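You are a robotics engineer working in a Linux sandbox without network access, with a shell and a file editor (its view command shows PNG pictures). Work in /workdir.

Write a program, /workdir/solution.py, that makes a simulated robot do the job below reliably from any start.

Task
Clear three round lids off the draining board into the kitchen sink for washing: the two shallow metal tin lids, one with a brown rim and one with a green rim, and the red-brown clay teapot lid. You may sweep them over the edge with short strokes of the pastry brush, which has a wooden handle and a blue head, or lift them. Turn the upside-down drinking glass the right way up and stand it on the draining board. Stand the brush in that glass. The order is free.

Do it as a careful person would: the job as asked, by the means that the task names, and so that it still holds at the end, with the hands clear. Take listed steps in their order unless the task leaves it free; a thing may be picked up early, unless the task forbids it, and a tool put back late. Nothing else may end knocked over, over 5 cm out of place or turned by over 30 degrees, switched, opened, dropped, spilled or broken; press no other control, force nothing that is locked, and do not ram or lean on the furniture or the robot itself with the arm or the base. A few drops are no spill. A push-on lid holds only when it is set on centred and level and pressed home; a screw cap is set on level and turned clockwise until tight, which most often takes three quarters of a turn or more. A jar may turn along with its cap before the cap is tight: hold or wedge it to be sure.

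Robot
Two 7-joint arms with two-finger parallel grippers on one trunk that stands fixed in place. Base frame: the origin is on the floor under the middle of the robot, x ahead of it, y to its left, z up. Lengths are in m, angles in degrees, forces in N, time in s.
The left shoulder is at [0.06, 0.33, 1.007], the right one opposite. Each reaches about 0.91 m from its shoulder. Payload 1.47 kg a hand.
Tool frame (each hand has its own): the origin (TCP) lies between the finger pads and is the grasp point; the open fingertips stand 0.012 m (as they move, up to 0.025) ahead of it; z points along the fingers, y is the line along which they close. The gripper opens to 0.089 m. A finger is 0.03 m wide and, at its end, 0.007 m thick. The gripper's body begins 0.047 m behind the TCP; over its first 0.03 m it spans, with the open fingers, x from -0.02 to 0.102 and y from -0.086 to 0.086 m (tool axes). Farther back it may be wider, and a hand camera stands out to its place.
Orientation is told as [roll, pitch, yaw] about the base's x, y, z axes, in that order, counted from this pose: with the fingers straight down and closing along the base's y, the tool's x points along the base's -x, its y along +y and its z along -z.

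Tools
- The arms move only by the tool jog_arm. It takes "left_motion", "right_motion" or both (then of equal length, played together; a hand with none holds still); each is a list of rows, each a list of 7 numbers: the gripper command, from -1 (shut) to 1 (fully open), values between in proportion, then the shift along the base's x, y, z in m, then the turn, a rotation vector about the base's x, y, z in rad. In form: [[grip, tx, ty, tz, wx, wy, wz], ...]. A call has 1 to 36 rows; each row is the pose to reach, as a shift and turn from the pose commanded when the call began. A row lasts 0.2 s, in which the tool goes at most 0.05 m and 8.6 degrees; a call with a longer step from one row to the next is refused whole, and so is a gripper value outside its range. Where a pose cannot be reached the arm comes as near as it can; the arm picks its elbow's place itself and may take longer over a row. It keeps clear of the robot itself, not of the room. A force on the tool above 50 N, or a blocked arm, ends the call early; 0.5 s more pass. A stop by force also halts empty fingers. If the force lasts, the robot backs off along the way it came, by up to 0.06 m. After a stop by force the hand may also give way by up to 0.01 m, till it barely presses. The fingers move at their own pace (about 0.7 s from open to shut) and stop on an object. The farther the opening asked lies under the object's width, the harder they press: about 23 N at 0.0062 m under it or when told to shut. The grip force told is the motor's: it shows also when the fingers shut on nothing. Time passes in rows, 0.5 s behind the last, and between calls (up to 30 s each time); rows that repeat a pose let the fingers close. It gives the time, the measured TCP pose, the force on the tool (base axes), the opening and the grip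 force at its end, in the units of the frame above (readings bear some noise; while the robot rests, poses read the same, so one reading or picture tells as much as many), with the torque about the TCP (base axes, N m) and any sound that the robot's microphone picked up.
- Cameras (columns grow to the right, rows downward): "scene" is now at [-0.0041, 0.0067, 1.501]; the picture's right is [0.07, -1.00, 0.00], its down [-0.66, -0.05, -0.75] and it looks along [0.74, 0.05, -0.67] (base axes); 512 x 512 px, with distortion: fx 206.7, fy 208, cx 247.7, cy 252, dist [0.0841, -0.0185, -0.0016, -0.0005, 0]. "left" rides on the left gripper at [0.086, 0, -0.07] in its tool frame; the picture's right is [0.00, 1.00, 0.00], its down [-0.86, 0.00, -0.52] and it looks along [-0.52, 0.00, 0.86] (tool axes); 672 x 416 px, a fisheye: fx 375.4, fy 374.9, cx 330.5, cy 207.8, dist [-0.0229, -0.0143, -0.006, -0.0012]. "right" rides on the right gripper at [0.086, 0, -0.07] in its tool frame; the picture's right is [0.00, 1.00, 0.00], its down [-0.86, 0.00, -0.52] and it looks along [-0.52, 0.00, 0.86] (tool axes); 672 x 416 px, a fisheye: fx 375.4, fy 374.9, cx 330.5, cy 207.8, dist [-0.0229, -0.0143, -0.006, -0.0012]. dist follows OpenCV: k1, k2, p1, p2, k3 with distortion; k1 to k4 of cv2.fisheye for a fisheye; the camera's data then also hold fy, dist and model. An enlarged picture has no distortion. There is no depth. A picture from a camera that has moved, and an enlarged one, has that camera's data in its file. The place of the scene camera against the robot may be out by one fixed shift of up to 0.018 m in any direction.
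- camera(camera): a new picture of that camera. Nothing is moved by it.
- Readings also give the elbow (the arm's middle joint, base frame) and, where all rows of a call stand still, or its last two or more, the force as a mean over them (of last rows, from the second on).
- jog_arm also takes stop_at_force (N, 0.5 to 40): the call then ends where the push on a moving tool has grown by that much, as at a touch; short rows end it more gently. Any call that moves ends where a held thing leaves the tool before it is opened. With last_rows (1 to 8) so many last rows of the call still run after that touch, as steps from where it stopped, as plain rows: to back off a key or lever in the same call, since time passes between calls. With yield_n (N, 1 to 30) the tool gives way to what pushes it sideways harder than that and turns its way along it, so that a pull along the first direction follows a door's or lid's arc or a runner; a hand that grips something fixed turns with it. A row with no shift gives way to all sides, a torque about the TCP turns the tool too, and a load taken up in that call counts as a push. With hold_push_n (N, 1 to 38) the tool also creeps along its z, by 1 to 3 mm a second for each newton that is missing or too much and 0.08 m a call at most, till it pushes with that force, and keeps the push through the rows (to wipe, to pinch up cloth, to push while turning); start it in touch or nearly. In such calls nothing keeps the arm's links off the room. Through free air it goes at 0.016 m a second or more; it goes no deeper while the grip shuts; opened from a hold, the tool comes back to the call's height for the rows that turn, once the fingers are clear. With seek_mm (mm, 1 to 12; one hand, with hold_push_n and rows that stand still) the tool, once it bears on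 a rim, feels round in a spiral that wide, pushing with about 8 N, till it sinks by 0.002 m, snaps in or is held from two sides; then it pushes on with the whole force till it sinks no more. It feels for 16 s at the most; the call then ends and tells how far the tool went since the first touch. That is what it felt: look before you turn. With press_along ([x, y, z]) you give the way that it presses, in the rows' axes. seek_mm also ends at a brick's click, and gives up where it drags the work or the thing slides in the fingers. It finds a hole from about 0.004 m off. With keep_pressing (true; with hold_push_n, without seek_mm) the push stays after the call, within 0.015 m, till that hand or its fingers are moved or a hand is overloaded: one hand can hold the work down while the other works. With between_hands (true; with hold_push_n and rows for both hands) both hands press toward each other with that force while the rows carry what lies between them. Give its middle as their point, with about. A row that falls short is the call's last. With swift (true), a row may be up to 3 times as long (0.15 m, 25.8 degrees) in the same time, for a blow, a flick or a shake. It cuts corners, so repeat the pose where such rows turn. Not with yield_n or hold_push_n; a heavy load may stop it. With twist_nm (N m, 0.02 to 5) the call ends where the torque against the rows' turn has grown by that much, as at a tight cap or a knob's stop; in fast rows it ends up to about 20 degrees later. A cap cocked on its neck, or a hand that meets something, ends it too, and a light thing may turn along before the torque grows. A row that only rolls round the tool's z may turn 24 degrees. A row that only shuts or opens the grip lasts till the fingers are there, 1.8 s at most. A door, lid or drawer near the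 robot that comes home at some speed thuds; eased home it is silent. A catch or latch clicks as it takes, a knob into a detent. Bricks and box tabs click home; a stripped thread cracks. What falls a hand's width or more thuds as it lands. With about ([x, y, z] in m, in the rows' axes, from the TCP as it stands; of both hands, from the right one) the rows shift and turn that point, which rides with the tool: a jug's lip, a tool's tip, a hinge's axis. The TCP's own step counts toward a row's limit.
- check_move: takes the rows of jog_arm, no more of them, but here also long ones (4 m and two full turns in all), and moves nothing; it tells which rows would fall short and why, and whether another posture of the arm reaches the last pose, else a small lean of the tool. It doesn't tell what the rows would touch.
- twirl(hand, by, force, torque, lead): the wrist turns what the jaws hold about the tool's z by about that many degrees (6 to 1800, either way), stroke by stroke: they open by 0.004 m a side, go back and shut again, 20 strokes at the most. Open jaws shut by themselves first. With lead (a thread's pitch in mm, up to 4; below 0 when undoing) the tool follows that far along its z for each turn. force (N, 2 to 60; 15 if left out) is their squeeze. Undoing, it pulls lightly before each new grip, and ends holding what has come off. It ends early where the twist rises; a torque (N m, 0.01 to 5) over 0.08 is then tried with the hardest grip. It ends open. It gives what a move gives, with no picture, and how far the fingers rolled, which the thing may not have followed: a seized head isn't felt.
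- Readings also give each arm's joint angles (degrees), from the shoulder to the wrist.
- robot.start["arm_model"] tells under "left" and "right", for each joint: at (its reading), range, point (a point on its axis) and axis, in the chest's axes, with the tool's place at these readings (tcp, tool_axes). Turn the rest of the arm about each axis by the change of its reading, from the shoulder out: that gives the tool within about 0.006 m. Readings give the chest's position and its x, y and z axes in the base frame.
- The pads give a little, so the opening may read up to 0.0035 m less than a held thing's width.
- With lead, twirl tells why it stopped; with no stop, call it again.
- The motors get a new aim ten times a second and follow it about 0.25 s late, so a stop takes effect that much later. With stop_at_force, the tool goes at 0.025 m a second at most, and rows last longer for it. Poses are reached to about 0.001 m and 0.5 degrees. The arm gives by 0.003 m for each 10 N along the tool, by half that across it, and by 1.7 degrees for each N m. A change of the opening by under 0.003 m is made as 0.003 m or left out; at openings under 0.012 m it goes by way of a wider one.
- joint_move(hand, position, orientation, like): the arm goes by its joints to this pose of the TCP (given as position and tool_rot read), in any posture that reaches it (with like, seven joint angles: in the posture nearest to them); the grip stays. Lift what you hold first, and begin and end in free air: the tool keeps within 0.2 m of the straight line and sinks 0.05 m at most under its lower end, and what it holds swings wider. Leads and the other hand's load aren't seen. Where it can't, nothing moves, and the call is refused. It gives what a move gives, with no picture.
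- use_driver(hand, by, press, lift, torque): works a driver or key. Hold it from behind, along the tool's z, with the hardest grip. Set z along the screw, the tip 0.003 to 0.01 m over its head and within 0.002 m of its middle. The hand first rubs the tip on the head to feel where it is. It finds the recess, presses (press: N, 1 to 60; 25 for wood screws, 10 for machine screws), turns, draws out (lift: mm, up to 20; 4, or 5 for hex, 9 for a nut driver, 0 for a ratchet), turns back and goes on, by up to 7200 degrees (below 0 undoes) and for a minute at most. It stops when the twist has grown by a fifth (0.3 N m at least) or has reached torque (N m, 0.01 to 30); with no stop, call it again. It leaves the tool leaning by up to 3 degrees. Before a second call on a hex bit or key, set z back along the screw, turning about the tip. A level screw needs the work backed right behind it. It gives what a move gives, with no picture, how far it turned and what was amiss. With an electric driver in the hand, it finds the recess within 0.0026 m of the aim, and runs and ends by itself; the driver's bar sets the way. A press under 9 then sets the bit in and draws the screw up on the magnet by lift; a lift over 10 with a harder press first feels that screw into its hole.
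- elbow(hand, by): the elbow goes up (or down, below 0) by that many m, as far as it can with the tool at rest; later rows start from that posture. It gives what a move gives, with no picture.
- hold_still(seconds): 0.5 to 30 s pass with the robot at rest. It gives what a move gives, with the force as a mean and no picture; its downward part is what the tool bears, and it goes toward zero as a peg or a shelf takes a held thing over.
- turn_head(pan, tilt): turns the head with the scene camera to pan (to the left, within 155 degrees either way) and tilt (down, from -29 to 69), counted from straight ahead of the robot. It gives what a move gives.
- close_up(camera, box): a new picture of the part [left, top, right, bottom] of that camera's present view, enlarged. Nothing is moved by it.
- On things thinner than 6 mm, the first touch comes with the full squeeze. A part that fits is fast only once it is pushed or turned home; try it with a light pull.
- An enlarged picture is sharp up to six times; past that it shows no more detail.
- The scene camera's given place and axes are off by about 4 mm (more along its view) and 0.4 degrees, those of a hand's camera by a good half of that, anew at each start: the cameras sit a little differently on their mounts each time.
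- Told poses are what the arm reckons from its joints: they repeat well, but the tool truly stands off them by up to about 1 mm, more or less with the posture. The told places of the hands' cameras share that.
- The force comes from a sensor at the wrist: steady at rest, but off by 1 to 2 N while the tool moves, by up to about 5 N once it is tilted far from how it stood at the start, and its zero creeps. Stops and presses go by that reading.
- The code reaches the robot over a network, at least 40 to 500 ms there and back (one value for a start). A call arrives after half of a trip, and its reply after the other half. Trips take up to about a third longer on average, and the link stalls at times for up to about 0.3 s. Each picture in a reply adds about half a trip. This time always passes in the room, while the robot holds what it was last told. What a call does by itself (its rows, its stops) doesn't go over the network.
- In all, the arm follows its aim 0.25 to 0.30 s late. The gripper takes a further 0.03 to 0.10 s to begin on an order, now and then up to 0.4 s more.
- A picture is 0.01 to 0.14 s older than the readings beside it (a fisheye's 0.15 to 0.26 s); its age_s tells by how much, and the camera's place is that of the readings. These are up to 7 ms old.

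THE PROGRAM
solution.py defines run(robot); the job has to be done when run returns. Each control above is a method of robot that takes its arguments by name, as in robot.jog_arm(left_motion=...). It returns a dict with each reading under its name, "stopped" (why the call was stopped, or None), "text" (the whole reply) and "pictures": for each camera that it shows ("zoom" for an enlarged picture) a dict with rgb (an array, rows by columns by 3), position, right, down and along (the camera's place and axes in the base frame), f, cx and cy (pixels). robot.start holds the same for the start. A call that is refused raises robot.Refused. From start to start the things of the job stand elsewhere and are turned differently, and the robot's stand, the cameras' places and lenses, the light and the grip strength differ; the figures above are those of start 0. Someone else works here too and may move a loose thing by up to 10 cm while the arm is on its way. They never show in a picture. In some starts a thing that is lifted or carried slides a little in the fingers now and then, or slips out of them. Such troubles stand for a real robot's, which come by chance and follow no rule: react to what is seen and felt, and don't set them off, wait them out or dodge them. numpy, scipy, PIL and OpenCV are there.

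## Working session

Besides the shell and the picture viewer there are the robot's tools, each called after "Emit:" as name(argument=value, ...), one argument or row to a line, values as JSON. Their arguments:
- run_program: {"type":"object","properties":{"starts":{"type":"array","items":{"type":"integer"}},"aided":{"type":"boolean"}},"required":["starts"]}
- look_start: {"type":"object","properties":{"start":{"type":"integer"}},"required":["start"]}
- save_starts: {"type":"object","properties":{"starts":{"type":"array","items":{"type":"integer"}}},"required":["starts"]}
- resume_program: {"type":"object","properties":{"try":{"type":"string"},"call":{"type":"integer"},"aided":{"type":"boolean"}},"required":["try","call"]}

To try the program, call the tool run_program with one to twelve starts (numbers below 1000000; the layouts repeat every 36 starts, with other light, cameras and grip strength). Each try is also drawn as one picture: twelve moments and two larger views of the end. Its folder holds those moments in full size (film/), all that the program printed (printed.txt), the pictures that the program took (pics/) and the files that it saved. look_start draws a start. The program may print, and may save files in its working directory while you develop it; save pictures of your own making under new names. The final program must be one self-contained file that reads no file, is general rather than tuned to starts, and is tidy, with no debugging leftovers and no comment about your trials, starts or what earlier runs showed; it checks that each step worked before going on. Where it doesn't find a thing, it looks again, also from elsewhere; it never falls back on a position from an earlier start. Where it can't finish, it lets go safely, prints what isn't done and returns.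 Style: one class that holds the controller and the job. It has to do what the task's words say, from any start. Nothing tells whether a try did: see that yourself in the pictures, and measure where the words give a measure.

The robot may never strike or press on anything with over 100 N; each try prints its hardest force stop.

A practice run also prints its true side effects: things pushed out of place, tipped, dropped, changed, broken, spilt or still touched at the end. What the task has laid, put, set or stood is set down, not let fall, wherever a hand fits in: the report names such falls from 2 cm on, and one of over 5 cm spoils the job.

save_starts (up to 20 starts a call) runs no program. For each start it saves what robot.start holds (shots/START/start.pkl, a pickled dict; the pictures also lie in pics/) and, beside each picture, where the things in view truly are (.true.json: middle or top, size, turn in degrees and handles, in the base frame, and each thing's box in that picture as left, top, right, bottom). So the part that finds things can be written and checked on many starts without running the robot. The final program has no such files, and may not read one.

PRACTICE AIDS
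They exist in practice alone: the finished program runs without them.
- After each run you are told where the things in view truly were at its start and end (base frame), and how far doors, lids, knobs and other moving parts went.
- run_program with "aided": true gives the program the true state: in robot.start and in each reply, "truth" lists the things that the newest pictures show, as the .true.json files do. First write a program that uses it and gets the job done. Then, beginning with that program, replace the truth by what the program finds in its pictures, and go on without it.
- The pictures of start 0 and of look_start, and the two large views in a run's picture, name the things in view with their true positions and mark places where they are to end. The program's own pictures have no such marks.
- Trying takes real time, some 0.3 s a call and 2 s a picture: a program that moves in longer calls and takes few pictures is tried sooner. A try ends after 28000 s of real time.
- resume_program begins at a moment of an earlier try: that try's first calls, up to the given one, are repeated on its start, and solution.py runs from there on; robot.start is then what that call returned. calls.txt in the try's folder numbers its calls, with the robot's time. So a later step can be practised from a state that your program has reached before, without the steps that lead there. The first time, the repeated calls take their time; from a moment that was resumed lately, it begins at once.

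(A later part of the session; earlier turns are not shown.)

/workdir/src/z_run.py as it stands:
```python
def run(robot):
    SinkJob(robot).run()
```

```bash
cd /workdir && ls && wc -l src/* && cat build.sh && cat src/a_head.py src/b_job.py
```

```text
build.sh
dev
keep
pics
runs
shots
solution.py
src
start0
tmp
  149 src/a_head.py
  201 src/b_job.py
  269 src/c_plan.py
  103 src/d_move.py
  254 src/e_see.py
   58 src/e_truth.py
   35 src/x_log.py
   32 src/y_trace.py
   66 src/z_collect.py
   16 src/z_diag.py
    2 src/z_run.py
 1185 total
#!/bin/sh
cd /workdir
case "$1" in
 truth) cat src/a_head.py src/b_job.py src/c_plan.py src/d_move.py src/e_truth.py src/y_trace.py src/z_run.py > solution.py;;
 dev) cat src/a_head.py src/b_job.py src/c_plan.py src/d_move.py src/e_see.py src/x_log.py src/y_trace.py src/z_run.py > solution.py;;
 final) cat src/a_head.py src/b_job.py src/c_plan.py src/d_move.py src/e_see.py src/z_run.py > solution.py;;
esac
"""Put three lids in the sink, turn the glass upright and stand the brush in it.

The robot works in rounds. Each round it looks at the draining board, takes the next
thing that is not where it belongs, and looks again afterwards. So a thing that was
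moved or has slipped is simply found anew. Lengths are in m and angles in degrees.
"""
import itertools
from functools import partial

import cv2
import numpy as np
from scipy.spatial.transform import Rotation

AHEAD, LEFT, UP = np.eye(3)
FINGERS_DOWN = np.diag([-1.0, 1.0, -1.0])
HANDS = ("left", "right")
FULL_OPENING = 0.089
CAMERA_PLACE, CAMERA_AXIS = np.array([0.086, 0, -0.07]), np.array([-0.52, 0, 0.86])
PARK = {"left": np.array([0.43, 0.46, 1.13]), "right": np.array([0.43, -0.46, 1.13])}

# The sink unit's size. Where it stands is measured.
COUNTER_HEIGHT, RIB_HEIGHT, BOARD_DEPTH, BOARD_WIDTH = 0.85, 0.002, 0.488, 0.426
SINK_LEDGE, SINK_LENGTH, SINK_WIDTH, SINK_DEPTH = 0.072, 0.372, 0.544, 0.169
SINK_BACK = SINK_LEDGE + SINK_LENGTH
# Boxes to keep clear of, each a lower and an upper corner, from the board's front corner by the sink.
FURNITURE = np.array([
    [(0, 0, -1), (1, BOARD_WIDTH, 0)],  # draining board
    [(0, -1, -1), (SINK_LEDGE, 0, 0)],  # the sink's front
    [(0, -1, -1), (1, 0, -SINK_DEPTH)],  # its floor
    [(0, -1, -1), (1, -SINK_WIDTH, 0.02)],  # its far side
    [(SINK_BACK, -1, -1), (1, 0, 0)],  # its back
    [(BOARD_DEPTH - 0.003, -1, -1), (1, 1, 0.11)],  # splashback
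    [(SINK_BACK - 0.01, -1, 0.26), (1, 1, 1)],  # wall rack
    [(0.29, -0.5, 0.2), (1, -0.17, 1)],  # tap
    [(-0.04, BOARD_WIDTH + 0.05, -1), (1, 1, 0.035)],  # frying pan
    [(0, BOARD_WIDTH + 0.3, -1), (1, 1.5, 0.2)],  # kettle and cooker
])

# The things' sizes.
TIN_RADIUS, TIN_HEIGHT, TIN_FLOOR = 0.0425, 0.012, 0.0035
TEAPOT_RADIUS, TEAPOT_HEIGHT, TEAPOT_DOME = 0.039, 0.03, 0.0155
GLASS_HEIGHT, GLASS_FLOOR, GLASS_BASE, GLASS_MOUTH, GLASS_FACETS = 0.1, 0.012, 0.0325, 0.041, 10
BRUSH_LENGTH, BRUSH_HEIGHT, HEAD_LENGTH, HEAD_WIDTH, HANDLE_WIDTH = 0.206, 0.011, 0.056, 0.036, 0.018
COLLAR = 0.053  # From the brush's middle to the collar of its head.

COUNTS = {"tin": 2, "teapot": 1, "brush": 1, "glass": 1}
NAMES = {"tin": "tin lid", "teapot": "teapot lid", "brush": "brush", "glass": "glass"}
# The score from which a thing counts as seen, by the scene camera and by a hand's.
LEAST_MATCH = {"tin": (0.55, 0.37), "teapot": (0.43, 0.5), "brush": (0.43, 0.5),
               "upright": (0.72, 0.72), "inverted": (0.52, 0.52), "base": (0.56, 0.56)}
# The opening for taking each kind of thing, and what it reads while the thing is held.
OPENING = {"tin": 0.03, "teapot": 0.038, "brush": 0.042, "glass": FULL_OPENING}
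HELD_WIDTH = {"tin": (0.001, 0.014), "teapot": (0.009, 0.024), "brush": (0.007, 0.028), "glass": (0.055, 0.084)}


def unit(vector):
    return np.asarray(vector, float) / np.linalg.norm(vector)


def turn(axis, degrees):
    """The matrix of a turn about an axis."""
    return cv2.Rodrigues(unit(axis) * np.radians(degrees))[0]


def turn_vector(start, end):
    """The rotation vector that leads from one orientation to another."""
    return Rotation.from_matrix(end @ start.T).as_rotvec()


def heading(degrees):
    """The level direction with this azimuth."""
    return turn(UP, degrees) @ AHEAD


def azimuth(vector):
    return np.degrees(np.arctan2(vector[1], vector[0]))


def frame(z, x):
    """The axes with this z and an x as near to the given one as can be."""
    z = unit(z)
    x = unit(x - z * (x @ z))
    return np.column_stack([x, np.cross(z, x), z])


def pointing(bearing, lean):
    """A tool that leans from straight down toward a bearing, its camera on that side."""
    return turn(UP, bearing) @ turn(LEFT, -lean) @ frame(-UP, AHEAD)


def between(start, end, shares):
    """Poses at these shares of the straight way from one pose to another."""
    spin = turn_vector(start[1], end[1])
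    return [(start[0] + s * (end[0] - start[0]), cv2.Rodrigues(s * spin)[0] @ start[1]) for s in shares]


def shifted(pose, shift):
    return pose[0] + shift, pose[1]


def tip_length(opening):
    """How far the fingertips stand ahead of the TCP."""
    return np.interp(opening, [0.0, 0.03, 0.05, 0.07, 0.089], [0.025, 0.025, 0.023, 0.019, 0.0125])


def is_upright(thing):
    return "axis" in thing and thing["axis"][2] > 0.5


def arc(radius, height, angles=np.arange(0, 360, 9)):
    """Points round the z axis."""
    angles = np.radians(angles)
    return np.column_stack([radius * np.cos(angles), radius * np.sin(angles), np.full(len(angles), height)])


def placed(places, points):
    """A model's points at each of these places (x, y, z and a turn about z)."""
    cos, sin = np.cos(np.radians(places[:, 3:])), np.sin(np.radians(places[:, 3:]))
    x, y, z = points.T
    return places[:, None, :3] + np.stack(np.broadcast_arrays(cos * x - sin * y, sin * x + cos * y, z), -1)


def facing(view, places):
    """These places, turned toward the camera."""
    return np.column_stack([places[:, :3], azimuth((view["position"] - places[:, :3]).T)])


def project(view, points):
    """The columns and rows at which a picture shows these points."""
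    local = (points - view["position"]).astype(np.float32) @ np.float32([view["right"], view["down"], view["along"]]).T
    x, y, depth = np.moveaxis(local, -1, 0)
    scale = 1 / np.maximum(depth, 1e-3)
    if view.get("model") == "fisheye":
        aside = np.hypot(x, y) + 1e-9
        angle = np.minimum(np.arctan2(aside, depth), 1.3)
        scale = angle * np.polyval(np.float32([*view["dist"][::-1], 1]), angle ** 2) / aside
    return x * scale * view["f"] + view["cx"], y * scale * view.get("fy", view["f"]) + view["cy"]


def sample(view, channel, points):
    """A channel's values at rows of points; not a number outside the picture."""
    return cv2.remap(view[channel], *project(view, points), cv2.INTER_LINEAR, borderValue=np.nan)


def agreement(contrasts, clear):
    """The mean of each row of contrasts, where those well over a clear one count as 1."""
    return np.nan_to_num(np.tanh(contrasts / clear)).mean(1)


class SinkJob:
    """The controller and the job.

    A pose is (position, axes). A thing is a dict with its "kind" and the point "at" which
    it rests; the brush and the glass also have an "axis", toward the head or the mouth.
    A step that goes wrong raises RuntimeError, and the next round starts from a new look.
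    """

    def __init__(self, robot):
        self.robot = robot
        self.readings = dict(robot.start)
        self.arms = {hand: self.arm_model(hand) for hand in HANDS}
        self.opening = {hand: FULL_OPENING for hand in HANDS}
        self.held = {hand: None for hand in HANDS}
        self.way_back = {hand: [] for hand in HANDS}  # To where the load can be set down.
        self.scene_box = None
        self.scene_error = np.zeros(3)
        self.corner = None  # The board's front corner on the sink's side.
        self.things = []
        self.in_sink = []

    # ---------------------------------------------------------------- the job

    def run(self):
        try:
            for hand in HANDS:
                self.reset_posture(hand)
            self.measure_board()
            self.calibrate()
        except (RuntimeError, self.robot.Refused) as trouble:
            print(f"Nothing is done: {trouble}.")
            return
        failures = 0
        for _ in range(30):
            try:
                self.survey()
                steps = self.open_steps()
                if not steps or failures >= 8:
                    break
                steps[failures // 2 % len(steps)]()
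                failures = 0
            except (RuntimeError, self.robot.Refused) as trouble:
                print(f"Starting again from a new look: {trouble}.")
                failures += 1
            self.clear_hands()
        self.report()

    def open_steps(self):
        """What can be done next, in the order in which it is best done."""
        lids = sorted(self.seen("tin", "teapot"), key=lambda lid: lid["at"][0] + lid["at"][1])
        steps = [partial(self.clear_lid, lid) for lid in lids]
        for glass in self.seen("glass"):
            if is_upright(glass):
                steps += [partial(self.stand_brush, brush, glass) for brush in self.seen("brush") if not is_upright(brush)]
            else:
                steps.append(partial(self.turn_glass, glass))
        return steps

    def seen(self, *kinds):
        return [thing for thing in self.things if thing["kind"] in kinds]

    def report(self):
        undone = [f"a {NAMES[kind]} was not found" for kind in self.missing()]
        undone += [f"a {NAMES[lid['kind']]} is still on the board" for lid in self.seen("tin", "teapot")]
        undone += ["the glass is not upright" for glass in self.seen("glass") if not is_upright(glass)]
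        undone += ["the brush is not in the glass" for brush in self.seen("brush") if not is_upright(brush)]
        if undone:
            print(f"Not done: {'; '.join(undone)}.")
        else:
            print("Done: the lids are in the sink and the brush stands in the upright glass.")

    def clear_lid(self, lid):
        """Lift a lid into the sink or, if it lies too far off for that, nearer to the sink."""
        hand, grip, way, into_sink = self.take(lid, self.plan_lid)
        self.carry(hand, way)
        self.set_down(hand)
        if into_sink:
            found = self.find_near(lid["kind"], self.look(hand), self.load_position(grip, lid, way[-1]), 0.05)
            if found is None:
                raise RuntimeError(f"the {NAMES[lid['kind']]} is not seen in the sink")
            self.in_sink.append(found)

    def turn_glass(self, glass):
        """The left hand takes the glass by its base and turns it over. The right sets it down by its mouth."""
        _, grip, way, _ = self.take(glass, self.plan_glass)
        self.carry("left", way, spin=5)
        position, tool = self.pose("left")
        axes = tool @ grip["in_glass"][1].T
        height = GLASS_HEIGHT - 0.016
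        mouth = position + axes @ (height * UP - grip["in_glass"][0]), axes @ pointing(180, 25)
        self.set_opening("right", FULL_OPENING)
        self.glide("right", shifted(mouth, -0.07 * mouth[1][:, 2]))
        self.glide("right", shifted(mouth, -0.045 * mouth[1][:, 2]))
        self.check_hold("left")
        if self.feel("right", mouth, 4, step=0.004) > 0.015:
            raise RuntimeError("the right hand met the glass too early")
        self.close_on("right", "glass")
        spot = self.glass_spot()
        over_spot = spot + (height + 0.035) * UP, pointing(self.bearing("right", spot), 25)
        self.way_back["right"] = [over_spot]
        self.release("left")
        self.glide("left", shifted(self.pose("left"), 0.12 * LEFT + 0.01 * UP), step=0.02)
        self.check_hold("right")
        self.glide("left", self.park_pose("left"))
        self.glide("right", over_spot, step=0.03, spin=4)
        self.set_down("right")

    def stand_brush(self, brush, glass):
        """Stand the brush head down in the glass, or first lay it where that can be done from."""
        hand, grip, way, into_glass = self.take(brush, partial(self.plan_brush, glass=glass))
        self.carry(hand, way, spin=5)
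        if not into_glass:
            self.set_down(hand)
            return
        view = self.look("scene")
        glass = self.find_near("glass", view, glass["at"], 0.13)
        if glass is None or not is_upright(glass):
            raise RuntimeError("the upright glass is not seen under the brush")
        middle, along = (grip["pose"][1].T @ vector for vector in (brush["at"] + BRUSH_HEIGHT / 2 * UP - grip["pose"][0], brush["axis"]))
        grip_point = middle - (middle @ along) * along
        tip = self.tip_in_hand(view, hand, grip_point, middle + BRUSH_LENGTH / 2 * along)
        axes = self.pose(hand)[1]
        away = heading(azimuth(axes[:, 2]))
        bottom = glass["at"] + GLASS_FLOOR * UP - 0.004 * away - axes @ tip, axes
        self.carry(hand, [shifted(bottom, (GLASS_HEIGHT + 0.005) * UP)])
        short = self.feel(hand, shifted(bottom, -0.015 * UP), 3, step=0.004)
        if not 0 < short < 0.04:
            raise RuntimeError("the brush did not meet the glass's floor")
        if self.find_near("glass", self.look("scene"), glass["at"], 0.02) is None:
            raise RuntimeError("the glass is no longer seen round the brush")
        pivot = self.pose(hand)[0] + axes @ tip + 0.005 * UP
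        leaning = turn(np.cross(UP, away), 14) @ axes
        self.feel(hand, (pivot - leaning @ tip, leaning), 4, step=0.004)
        self.release(hand, 0.06)
        self.glide(hand, shifted(self.pose(hand), -0.07 * away + 0.02 * UP), step=0.02)

    def take(self, thing, planner):
        """Go to a thing, look at it from close by until it is where it was thought, and grip it."""
        kind = thing["kind"]
        hand, grip, way, final = planner(thing)
        for _ in range(4):
            self.set_opening(hand, OPENING[kind])
            for pose in grip["approach"]:
                self.glide(hand, pose)
            found = self.find_near(kind, self.look(hand), thing["at"], 0.12)
            if found is None:
                raise RuntimeError(f"the {NAMES[kind]} is not seen from close by")
            moved = np.linalg.norm(found["at"] - thing["at"])
            thing.update(found)
            last_hand, last_pose = hand, grip["pose"]
            hand, grip, way, final = planner(thing)
            if hand != last_hand:
                self.park(last_hand)
            elif moved < 0.012 and np.linalg.norm(turn_vector(last_pose[1], grip["pose"][1])) < 0.35:
                break
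        else:
            raise RuntimeError(f"the {NAMES[kind]} does not stay in one place")
        if kind == "glass":
            self.glide(hand, shifted(grip["pose"], -0.075 * grip["pose"][1][:, 2]), step=0.02)
            short = self.feel(hand, grip["pose"], 4, step=0.005)
        else:
            self.glide(hand, shifted(grip["pose"], 0.03 * UP), step=0.02)
            short = self.feel(hand, shifted(grip["pose"], -0.004 * UP), 3, step=0.003) - 0.004
        if short > 0.005:
            raise RuntimeError(f"the fingers met something above the {NAMES[kind]}")
        if kind != "glass":
            self.glide(hand, shifted(grip["pose"], (max(short, -0.001) + grip["ease"]) * UP))
        self.close_on(hand, kind)
        self.things = [other for other in self.things if other is not thing]
        return hand, grip, way, final

    def carry(self, hand, way, spin=7):
        for pose in way:
            self.glide(hand, pose, step=0.03, spin=spin)
            self.way_back[hand].insert(0, pose)
            self.check_hold(hand)

    def set_down(self, hand):
        """Lower what the hand holds until it bears on something, let go and draw back."""
        if not self.feel(hand, shifted(self.pose(hand), -0.07 * UP), 3.5):
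            raise RuntimeError("nothing was felt to set the load on")
        kind = self.held[hand]
        self.release(hand)
        if kind == "glass":
            self.back_off(hand, 0.06)
        self.glide(hand, shifted(self.pose(hand), 0.07 * UP), step=0.025)

    def clear_hands(self):
        """Take both hands out of the way, the empty one first. A load is set down where it is safe."""
        for hand in sorted(HANDS, key=self.is_loaded):
            try:
                if self.is_loaded(hand):
                    for pose in self.way_back[hand]:
                        self.move(hand, pose, 0.03, 5, True)
                    self.move(hand, shifted(self.pose(hand), -0.1 * UP), 0.003, 2, False, stop_at_force=3.5)
                if self.held[hand]:
                    self.release(hand)
                self.park(hand)
            except self.robot.Refused as refusal:
                print(f"The {hand} hand could not be cleared: {refusal}")
```

```bash
cd /workdir && cat src/c_plan.py src/d_move.py
```

```text
    # ---------------------------------------------------------------- planning

    def plan_lid(self, lid):
        """Choose (hand, grip, way, whether it ends in the sink) for a lid."""
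        grips = self.tin_grips if lid["kind"] == "tin" else self.teapot_grips
        sink = [self.corner + (0.205, -0.272 + side, -SINK_DEPTH) for side in (-0.115, 0, 0.115, -0.19, 0.19)]
        board = [self.corner + (x, y, 0) for y in (0.09, 0.14, 0.2) for x in (0.1, 0.15, 0.2)]
        options = [("right", grip, sink, True) for grip in grips("right", lid) if grip["lean"] <= 20]
        options += sorted(((hand, grip, board, False) for hand in HANDS for grip in grips(hand, lid)),
                          key=lambda option: option[1]["cost"])
        for hand, grip, spots, into_sink in options:
            joints = self.reach(hand, grip, lid)
            if joints is None:
                continue
            for spot, swing in itertools.product(self.free(spots, lid, TIN_RADIUS + 0.012), (0, 45, -45, 90, -90)):
                change = swing + self.bearing(hand, spot) - self.bearing(hand, lid["at"])
                way = self.way_to(hand, joints, grip, lid, spot, turn(UP, change))
                if way:
                    return hand, grip, way, into_sink
        raise RuntimeError(f"there is no free way to take the {NAMES[lid['kind']]}")

    def tin_grips(self, hand, lid):
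        """Pinches of the lid's wall, the best first."""
        grips = []
        for offset, side, lean in itertools.product(range(-135, 136, 15), (1, -1), (0, 12, 20, 32)):
            axes = pointing(self.bearing(hand, lid["at"]) + offset, lean)
            tips = lid["at"] + side * (TIN_RADIUS - 0.004) * axes[:, 1]
            grips.append(self.top_grip(lid, tips + TIN_FLOOR * UP, axes, lean, abs(offset) / 15 + lean, 0.001))
        return sorted(grips, key=lambda grip: grip["cost"])

    def teapot_grips(self, hand, lid):
        """Grips on the knob, the best first."""
        grips = []
        for offset, lean in itertools.product(range(-90, 91, 15), (0, 10, 20, 30, 40, 50)):
            axes = pointing(self.bearing(hand, lid["at"]) + offset, lean)
            tips = lid["at"] + (TEAPOT_DOME - 0.003 - lean * 0.00004) * UP
            grips.append(self.top_grip(lid, tips, axes, lean, abs(offset) / 10 + lean, 0.003))
        return sorted(grips, key=lambda grip: grip["cost"])

    def top_grip(self, thing, tips, axes, lean, cost, ease):
        """The grip from above whose fingertips come down to the height of this point."""
        corner = 0.015 * np.sin(np.radians(abs(lean)))
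        pose = tips + corner * UP - tip_length(OPENING[thing["kind"]]) * axes[:, 2], axes
        return {"pose": pose, "view": shifted(pose, 0.065 * UP), "lean": lean, "cost": cost, "ease": ease}

    def plan_glass(self, glass):
        """Choose the left hand's grip across the glass near its base, and its way to the hand-over.

        The glass is handed over nearly upright, as its weight would turn it in a grip at its mouth.
        """
        base, depth = glass["at"] + GLASS_HEIGHT * UP, 0.026
        bearing = self.bearing("left", base)
        sides = [(glass["narrow"] + 90 + 360 / GLASS_FACETS * k - bearing + 180) % 360 - 180 for k in range(GLASS_FACETS)]
        offered = turn(UP, -90) @ turn(LEFT, 15)
        for slant, side in itertools.product((50, 60, 40), sorted(sides, key=abs)[:4]):
            tool = turn(LEFT, slant)
            pose = base - depth * UP, frame(-UP, heading(bearing + side)) @ tool
            grip = {"pose": pose, "view": shifted(pose, -0.075 * pose[1][:, 2] + 0.03 * UP), "in_glass": (depth * UP, tool)}
            joints = self.reach("left", grip, glass)
            if joints is None:
                continue
            end = self.corner + (0.1, 0.1, 0.17) + depth * offered[:, 2], offered @ tool
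            way = [shifted(pose, 0.04 * UP), (end[0] + (0.05, 0.04, -0.05), pose[1])]
            for turning in self.turnings(way[-1], end):
                if self.trace("left", joints, way + turning, 0.07, self.load(grip, glass), glass) is not None:
                    return "left", grip, way + turning, True
        raise RuntimeError("there is no free way to take the glass")

    def glass_spot(self):
        """A place in the front middle of the board, with room around it."""
        spots = [self.corner + (x, y, 0) for y in (0.13, 0.11, 0.09, 0.15) for x in (0.135, 0.11, 0.16)]
        return max(spots, key=lambda spot: min(self.gap(spot, self.things), 0.17))

    def plan_brush(self, brush, glass):
        """Choose (hand, grip, way, whether it ends over the glass) for the brush."""
        def grip_at(back, lean, camera_side):
            axes = pointing(azimuth(brush["axis"]), lean) @ turn(UP, camera_side)
            return self.top_grip(brush, brush["at"] - back * brush["axis"], axes, lean, 0, 0.003)

        for lean in (0, 15, 28):
            grip = grip_at(0.055, lean, 180)
            joints = self.reach("left", grip, brush)
            way = joints is not None and self.way_to_glass(joints, grip, brush, glass)
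            if way:
                return "left", grip, way, True
        spots = [self.corner + (x, BOARD_WIDTH - y, 0) for y in (0.1, 0.07, 0.15, 0.2) for x in (0.135, 0.17)]
        for lean, back, side, hand in itertools.product((0, -15, 15, -30, 30, -42, 42), (0.03, 0.055, 0.0), (180, 0), HANDS):
            grip = grip_at(back, lean, side)
            joints = self.reach(hand, grip, brush)
            if joints is None:
                continue
            for bearing, spot in itertools.product((180, 150, 210, 90, 0, 270), spots):
                laid = {"kind": "brush", "at": spot, "axis": heading(bearing)}
                if all(self.gap(part[:3], self.others(brush)) > 0.07 for part in self.posts(laid)):
                    way = self.way_to(hand, joints, grip, brush, spot, turn(UP, bearing - azimuth(brush["axis"])))
                    if way:
                        return hand, grip, way, False
        raise RuntimeError("there is no free way to take the brush")

    def way_to_glass(self, joints, grip, brush, glass):
        """The way that hangs the brush head down beside the glass and brings it over the mouth."""
        position, axes = grip["pose"]
        load = self.load(grip, brush)
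        tip = axes.T @ (brush["at"] + BRUSH_LENGTH / 2 * brush["axis"] - position)
        for bearing in (-70, -90, -50, -25, 0, 25):
            hanging = frame(-UP, heading(bearing)) @ frame(brush["axis"], -UP).T @ axes
            over = glass["at"] + (GLASS_HEIGHT + 0.025) * UP - hanging @ tip, hanging
            beside = shifted(over, 0.1 * LEFT + 0.03 * AHEAD - 0.04 * UP)
            way = [shifted(grip["pose"], 0.05 * UP), shifted(grip["pose"], 0.12 * UP)]
            for turning in self.turnings(way[-1], beside):
                whole = way + turning + [shifted(over, 0.04 * LEFT), over]
                end = self.trace("left", joints, whole, 0.02, load, brush)
                if end is not None and self.trace("left", end, [shifted(over, -0.11 * UP)], 0.02, None, glass) is not None:
                    return whole
        return None

    def way_to(self, hand, joints, grip, thing, spot, change):
        """The way that carries a thing, turned by a change, to just above a spot."""
        position, axes = grip["pose"]
        down = spot + change @ (position - thing["at"]), change @ axes
        for height in (0.05, 0.13):
            lifted = shifted(grip["pose"], height * UP)
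            over = shifted(down, (thing["at"][2] + height - spot[2]) * UP)
            for turning in self.turnings(lifted, over):
                way = [lifted] + turning + [shifted(down, 0.025 * UP)]
                if self.trace(hand, joints, way + [shifted(down, 0.002 * UP)], 0.03, self.load(grip, thing), thing) is not None:
                    return way
        return None

    def reach(self, hand, grip, thing):
        """The joints at a grip, if the hand gets there freely. The way there is kept in the grip."""
        shoulder = self.arms[hand]["points"][0]
        if np.linalg.norm(grip["view"][0] - 0.247 * grip["view"][1][:, 2] - shoulder) > 0.712:
            return None
        opening = OPENING[thing["kind"]]
        start = self.pose(hand)
        high = shifted(grip["view"], 0.09 * UP - 0.05 * heading(self.bearing(hand, thing["at"])))
        for first, last in (([], []), ([], [high]), ([shifted(start, 0.07 * UP)], [high])):
            for turning in self.turnings((first or [start])[0], (last + [grip["view"]])[0]):
                way = first + turning + [grip["view"]] * len(last)
                joints = self.trace(hand, self.joints(hand), way, opening)
                if joints is not None:
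                    grip["approach"] = way
                    return self.trace(hand, joints, [grip["pose"]], opening, None, thing)
        return None

    @staticmethod
    def turnings(start, end):
        """The direct way between two poses and, for a wide turn, the way round the other side."""
        yield [end]
        spin = turn_vector(start[1], end[1])
        if np.linalg.norm(spin) > 1.5:
            spin *= 1 - 2 * np.pi / np.linalg.norm(spin)
            yield [((start[0] + end[0]) / 2, cv2.Rodrigues(spin / 2)[0] @ start[1]), end]

    def bearing(self, hand, point):
        return azimuth(point - self.arms[hand]["points"][0])

    def others(self, thing):
        return [other for other in self.things + self.in_sink if other is not thing]

    def free(self, spots, thing, radius):
        return [spot for spot in spots if self.gap(spot, self.others(thing)) > radius]

    def gap(self, point, things):
        """The level distance from a point to the nearest of these things on its own surface."""
        posts = [post for thing in things for post in self.posts(thing) if abs(post[2] - point[2]) < 0.1]
        return min((np.hypot(*(post[:2] - point[:2])) - post[3] for post in posts), default=np.inf)

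    @staticmethod
    def posts(thing):
        """A thing as upright cylinders: rows of x, y, z of the foot, radius and height."""
        at, kind = thing["at"], thing["kind"]
        if kind == "brush" and is_upright(thing):
            return np.array([[*at, 0.09, GLASS_FLOOR + BRUSH_LENGTH]])
        if kind == "brush":
            return np.array([[*(at + s * thing["axis"]), 0.02 if s > 0.04 else 0.011, BRUSH_HEIGHT]
                             for s in np.linspace(-0.094, 0.086, 11)])
        size = {"tin": (TIN_RADIUS, TIN_HEIGHT), "teapot": (TEAPOT_RADIUS, TEAPOT_HEIGHT), "glass": (GLASS_MOUTH, GLASS_HEIGHT)}
        return np.array([[*at, *size[kind]]])

    def load(self, grip, thing):
        """A gripped thing as spheres in the tool's frame: rows of x, y, z and radius."""
        spheres = []
        for x, y, z, radius, height in self.posts(thing):
            small = min(radius, height / 2)
            for level, k in itertools.product((small, height - small), range(8 if radius - small > 0.01 else 1)):
                centre = np.array([x, y, z + level]) + (radius - small) * (radius - small > 0.01) * heading(45 * k)
                spheres.append([*(grip["pose"][1].T @ (centre - grip["pose"][0])), small])
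        return np.array(spheres)

    @staticmethod
    def load_position(grip, thing, pose):
        """Where a gripped thing comes to rest when it is lowered from the end of its way."""
        return pose[0] + pose[1] @ grip["pose"][1].T @ (thing["at"] - grip["pose"][0]) - 0.025 * UP

    def trace(self, hand, joints, way, opening, load=None, ignored=None):
        """Follow a way with the arm's model; give the last joints, or None if it can't go there freely."""
        posts = [self.posts(thing) for thing in self.others(ignored)]
        posts = np.vstack(posts) if posts else np.array([[0, 0, -1.0, 0, 0]])
        spheres, margins = self.hand_spheres(opening, load)
        start = self.forward(hand, joints)[:2]
        for end in way:
            count = max(np.linalg.norm(end[0] - start[0]) / 0.03, np.linalg.norm(turn_vector(start[1], end[1])) / 0.25)
            for pose in between(start, end, np.linspace(0, 1, int(count) + 2)[1:]):
                joints = self.inverse(hand, pose, joints)
                if joints is None or not self.is_clear(hand, joints, spheres, margins, posts):
                    return None
            start = end
        return joints

    @staticmethod
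    def hand_spheres(opening, load):
        """The hand and its load as spheres in the tool's frame, and the room that each needs."""
        tip, half = tip_length(opening), opening / 2
        close = [(x, side * (half + 0.0035), tip - 0.004, 0.004) for side in (-1, 1) for x in (-0.011, 0, 0.011)]
        close += [(0, side * (half + 0.004), tip - 0.024, 0.012) for side in (-1, 1)]
        close += [] if load is None else list(load)
        body = [(0, side * y, z, radius) for side in (-1, 1) for y, z, radius in (
            (half + 0.012, tip - 0.05, 0.016), (0.043 + 0.35 * opening, tip - 0.07, 0.016), (0.03, -0.075, 0.032))]
        body += [(0, 0, z, 0.052) for z in (-0.11, -0.16, -0.21, -0.25)]
        body += [(0.09, 0, -0.078, 0.025), (0.055, 0, -0.095, 0.025), (-0.052, 0, -0.09, 0.028)]
        return np.array(close + body), np.array([-0.003] * len(close) + [0.006] * len(body))

    def is_clear(self, hand, joints, spheres, margins, posts):
        position, axes, points, joint_axes = self.forward(hand, joints)
        forearm = [points[4] + share * (points[3] - points[4]) + side * joint_axes[5]
                   for share in (0, 0.2, 0.4, 0.6, 0.8, 1) for side in (0, 0.07 * (share < 0.5))]
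        centres = np.vstack([position + spheres[:, :3] @ axes.T, forearm])
        radii = np.concatenate([spheres[:, 3], np.full(len(forearm), 0.055)])
        margins = np.concatenate([margins, np.full(len(forearm), 0.012)])
        room = self.corner + FURNITURE
        outside = np.maximum(room[:, 0] - centres[:, None], centres[:, None] - room[:, 1])
        to_room = np.linalg.norm(np.maximum(outside, 0), axis=2).min(1) - radii
        beside = np.linalg.norm(centres[:, None, :2] - posts[:, :2], axis=2) - posts[:, 3]
        above = centres[:, 2:] - posts[:, 2] - posts[:, 4]
        to_things = np.hypot(np.maximum(beside, 0), np.maximum(above, 0)).min(1) - radii
        return bool(np.all(to_room > margins) and np.all(to_things > np.maximum(margins, 0.004)))

    # ---------------------------------------------------------------- the arms' model

    def arm_model(self, hand):
        model, chest = self.robot.start["arm_model"][hand], np.array(self.robot.start["chest position"])
        return {"at": np.radians(model["at"]), "limits": np.radians(np.array(model["range"]) + (6, -6)).T,
                "points": model["point"] + chest, "axes": np.array([unit(axis) for axis in model["axis"]]),
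                "tcp": model["tcp"] + chest, "tool": np.array(model["tool_axes"]).T}

    def forward(self, hand, joints):
        """The tool's position and axes, and each joint's point and axis, at these joints (rad)."""
        arm = self.arms[hand]
        rotation, shift, points, axes = np.eye(3), np.zeros(3), np.empty((7, 3)), np.empty((7, 3))
        for k in range(7):
            points[k], axes[k] = rotation @ arm["points"][k] + shift, rotation @ arm["axes"][k]
            rotation = rotation @ cv2.Rodrigues(arm["axes"][k] * (joints[k] - arm["at"][k]))[0]
            shift = points[k] - rotation @ arm["points"][k]
        return rotation @ arm["tcp"] + shift, rotation @ arm["tool"], points, axes

    def inverse(self, hand, pose, joints, steps=12):
        """The joints near the given ones that reach a pose with the elbow still bent, or None."""
        for _ in range(steps):
            position, axes, points, joint_axes = self.forward(hand, joints)
            error = np.concatenate([pose[0] - position, 0.25 * cv2.Rodrigues(pose[1] @ axes.T)[0].ravel()])
            if np.linalg.norm(error) < 0.001:
                return joints if np.linalg.norm(points[4] - points[0]) < 0.636 else None
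            jacobian = np.vstack([np.cross(joint_axes, position - points).T, 0.25 * joint_axes.T])
            change = jacobian.T @ np.linalg.solve(jacobian @ jacobian.T + 1e-4 * np.eye(6), error)
            joints = np.clip(joints + change / max(1, np.abs(change).max() / 0.4), *self.arms[hand]["limits"])
        return None

    # ---------------------------------------------------------------- moving

    def pose(self, hand):
        turned = Rotation.from_euler("xyz", self.readings[f"{hand}_tool_rot"], degrees=True).as_matrix()
        return np.array(self.readings[f"{hand}_position"]), turned @ FINGERS_DOWN

    def joints(self, hand):
        return np.radians(self.readings[f"{hand}_joint angles"])

    def jog(self, hand, start, poses, **options):
        """Play poses as rows, counted from a start pose. Tell why the call stopped, if it did."""
        grip = 2 * self.opening[hand] / FULL_OPENING - 1
        rows = [[grip, *map(float, position - start[0]), *map(float, turn_vector(start[1], axes))]
                for position, axes in poses]
        self.readings.update(self.robot.jog_arm(**{f"{hand}_motion": rows}, **options))
        return self.readings["stopped"]

    def move(self, hand, end, step, spin, eased, **options):
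        """Go straight to a pose, by at most a step and a spin a row. Tell why it stopped, if it did."""
        start = self.pose(hand)
        rows = max(np.linalg.norm(end[0] - start[0]) / step, np.degrees(np.linalg.norm(turn_vector(start[1], end[1]))) / spin)
        shares = np.linspace(0, 1, int(rows * (1.5 if eased else 1)) + 2)
        poses = between(start, end, shares ** 2 * (3 - 2 * shares) if eased else shares)
        for first in range(0, len(poses) - 1, 36):
            stopped = self.jog(hand, poses[first], poses[first + 1:first + 37], **options)
            if stopped:
                return stopped
        return None

    def glide(self, hand, end, step=0.045, spin=8):
        """Go to a pose through free air."""
        stopped = self.move(hand, end, step, spin, True)
        position, axes = self.pose(hand)
        if stopped or np.linalg.norm(end[0] - position) > 0.008 or np.linalg.norm(turn_vector(axes, end[1])) > 0.08:
            raise RuntimeError(f"the {hand} hand did not get there ({stopped or 'out of reach'})")

    def feel(self, hand, end, force, step=0.002):
        """Go slowly toward a pose until something is touched. Tell how far short it ended, or 0."""
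        stopped = self.move(hand, end, step, 2, False, stop_at_force=force)
        if self.held[hand]:
            self.check_hold(hand)
        return max(np.linalg.norm(end[0] - self.pose(hand)[0]), 1e-6) if stopped else 0

    def back_off(self, hand, distance):
        pose = self.pose(hand)
        self.glide(hand, shifted(pose, -distance * pose[1][:, 2]), step=0.02)

    def set_opening(self, hand, opening):
        if opening != self.opening[hand]:
            self.opening[hand] = opening
            pose = self.pose(hand)
            self.jog(hand, pose, [pose, pose])

    def close_on(self, hand, kind):
        self.set_opening(hand, 0.0)
        self.held[hand], self.way_back[hand] = kind, []
        if not self.holds(hand):
            self.release(hand)
            raise RuntimeError(f"the {hand} hand missed the {NAMES[kind]}")

    def release(self, hand, opening=None):
        self.set_opening(hand, opening or OPENING[self.held[hand]])
        self.held[hand] = None

    def is_loaded(self, hand):
        return self.held[hand] is not None and self.readings[f"{hand}_gripper_width"] > 0.001

    def holds(self, hand):
        low, high = HELD_WIDTH[self.held[hand]]
        return low < self.readings[f"{hand}_gripper_width"] < high

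    def check_hold(self, hand):
        if not self.holds(hand):
            raise RuntimeError(f"the {hand} hand no longer holds the {NAMES[self.held[hand]]}")

    @staticmethod
    def park_pose(hand):
        return PARK[hand], pointing(0, 10)

    def park(self, hand):
        """Draw the fingers back, rise over everything on the board and go to its side."""
        position, axes = self.pose(hand)
        if np.linalg.norm(position - PARK[hand]) < 0.01:
            return
        if -0.8 < axes[2, 2] < 0 and position[2] < COUNTER_HEIGHT + 0.17:
            self.move(hand, (position - 0.06 * axes[:, 2], axes), 0.03, 8, True)
        spheres = self.hand_spheres(self.opening[hand], None)[0]
        hang = max(spheres[:, 3] - spheres[:, :3] @ axes[2])
        for height, inward in ((0.115, 0), (0.175, 0.05)):
            position = self.pose(hand)[0]
            rise = COUNTER_HEIGHT + height + hang - position[2]
            if rise > 0:
                self.move(hand, (position + rise * UP - inward * heading(self.bearing(hand, position)), axes), 0.04, 8, True)
        self.reset_posture(hand)

    def reset_posture(self, hand):
        """Swing to the parking pose with the elbow up and the wrist in the middle of its range."""
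        position, axes = self.park_pose(hand)
        joints = self.inverse(hand, (position, axes), np.radians([-20, -20, 0, 110, 0, 80, -20]), steps=40)
        angles = Rotation.from_matrix(axes @ FINGERS_DOWN).as_euler("xyz", degrees=True)
        self.readings.update(self.robot.joint_move(
            hand=hand, position=position.tolist(), orientation=angles.tolist(), like=np.degrees(joints).tolist()))
```

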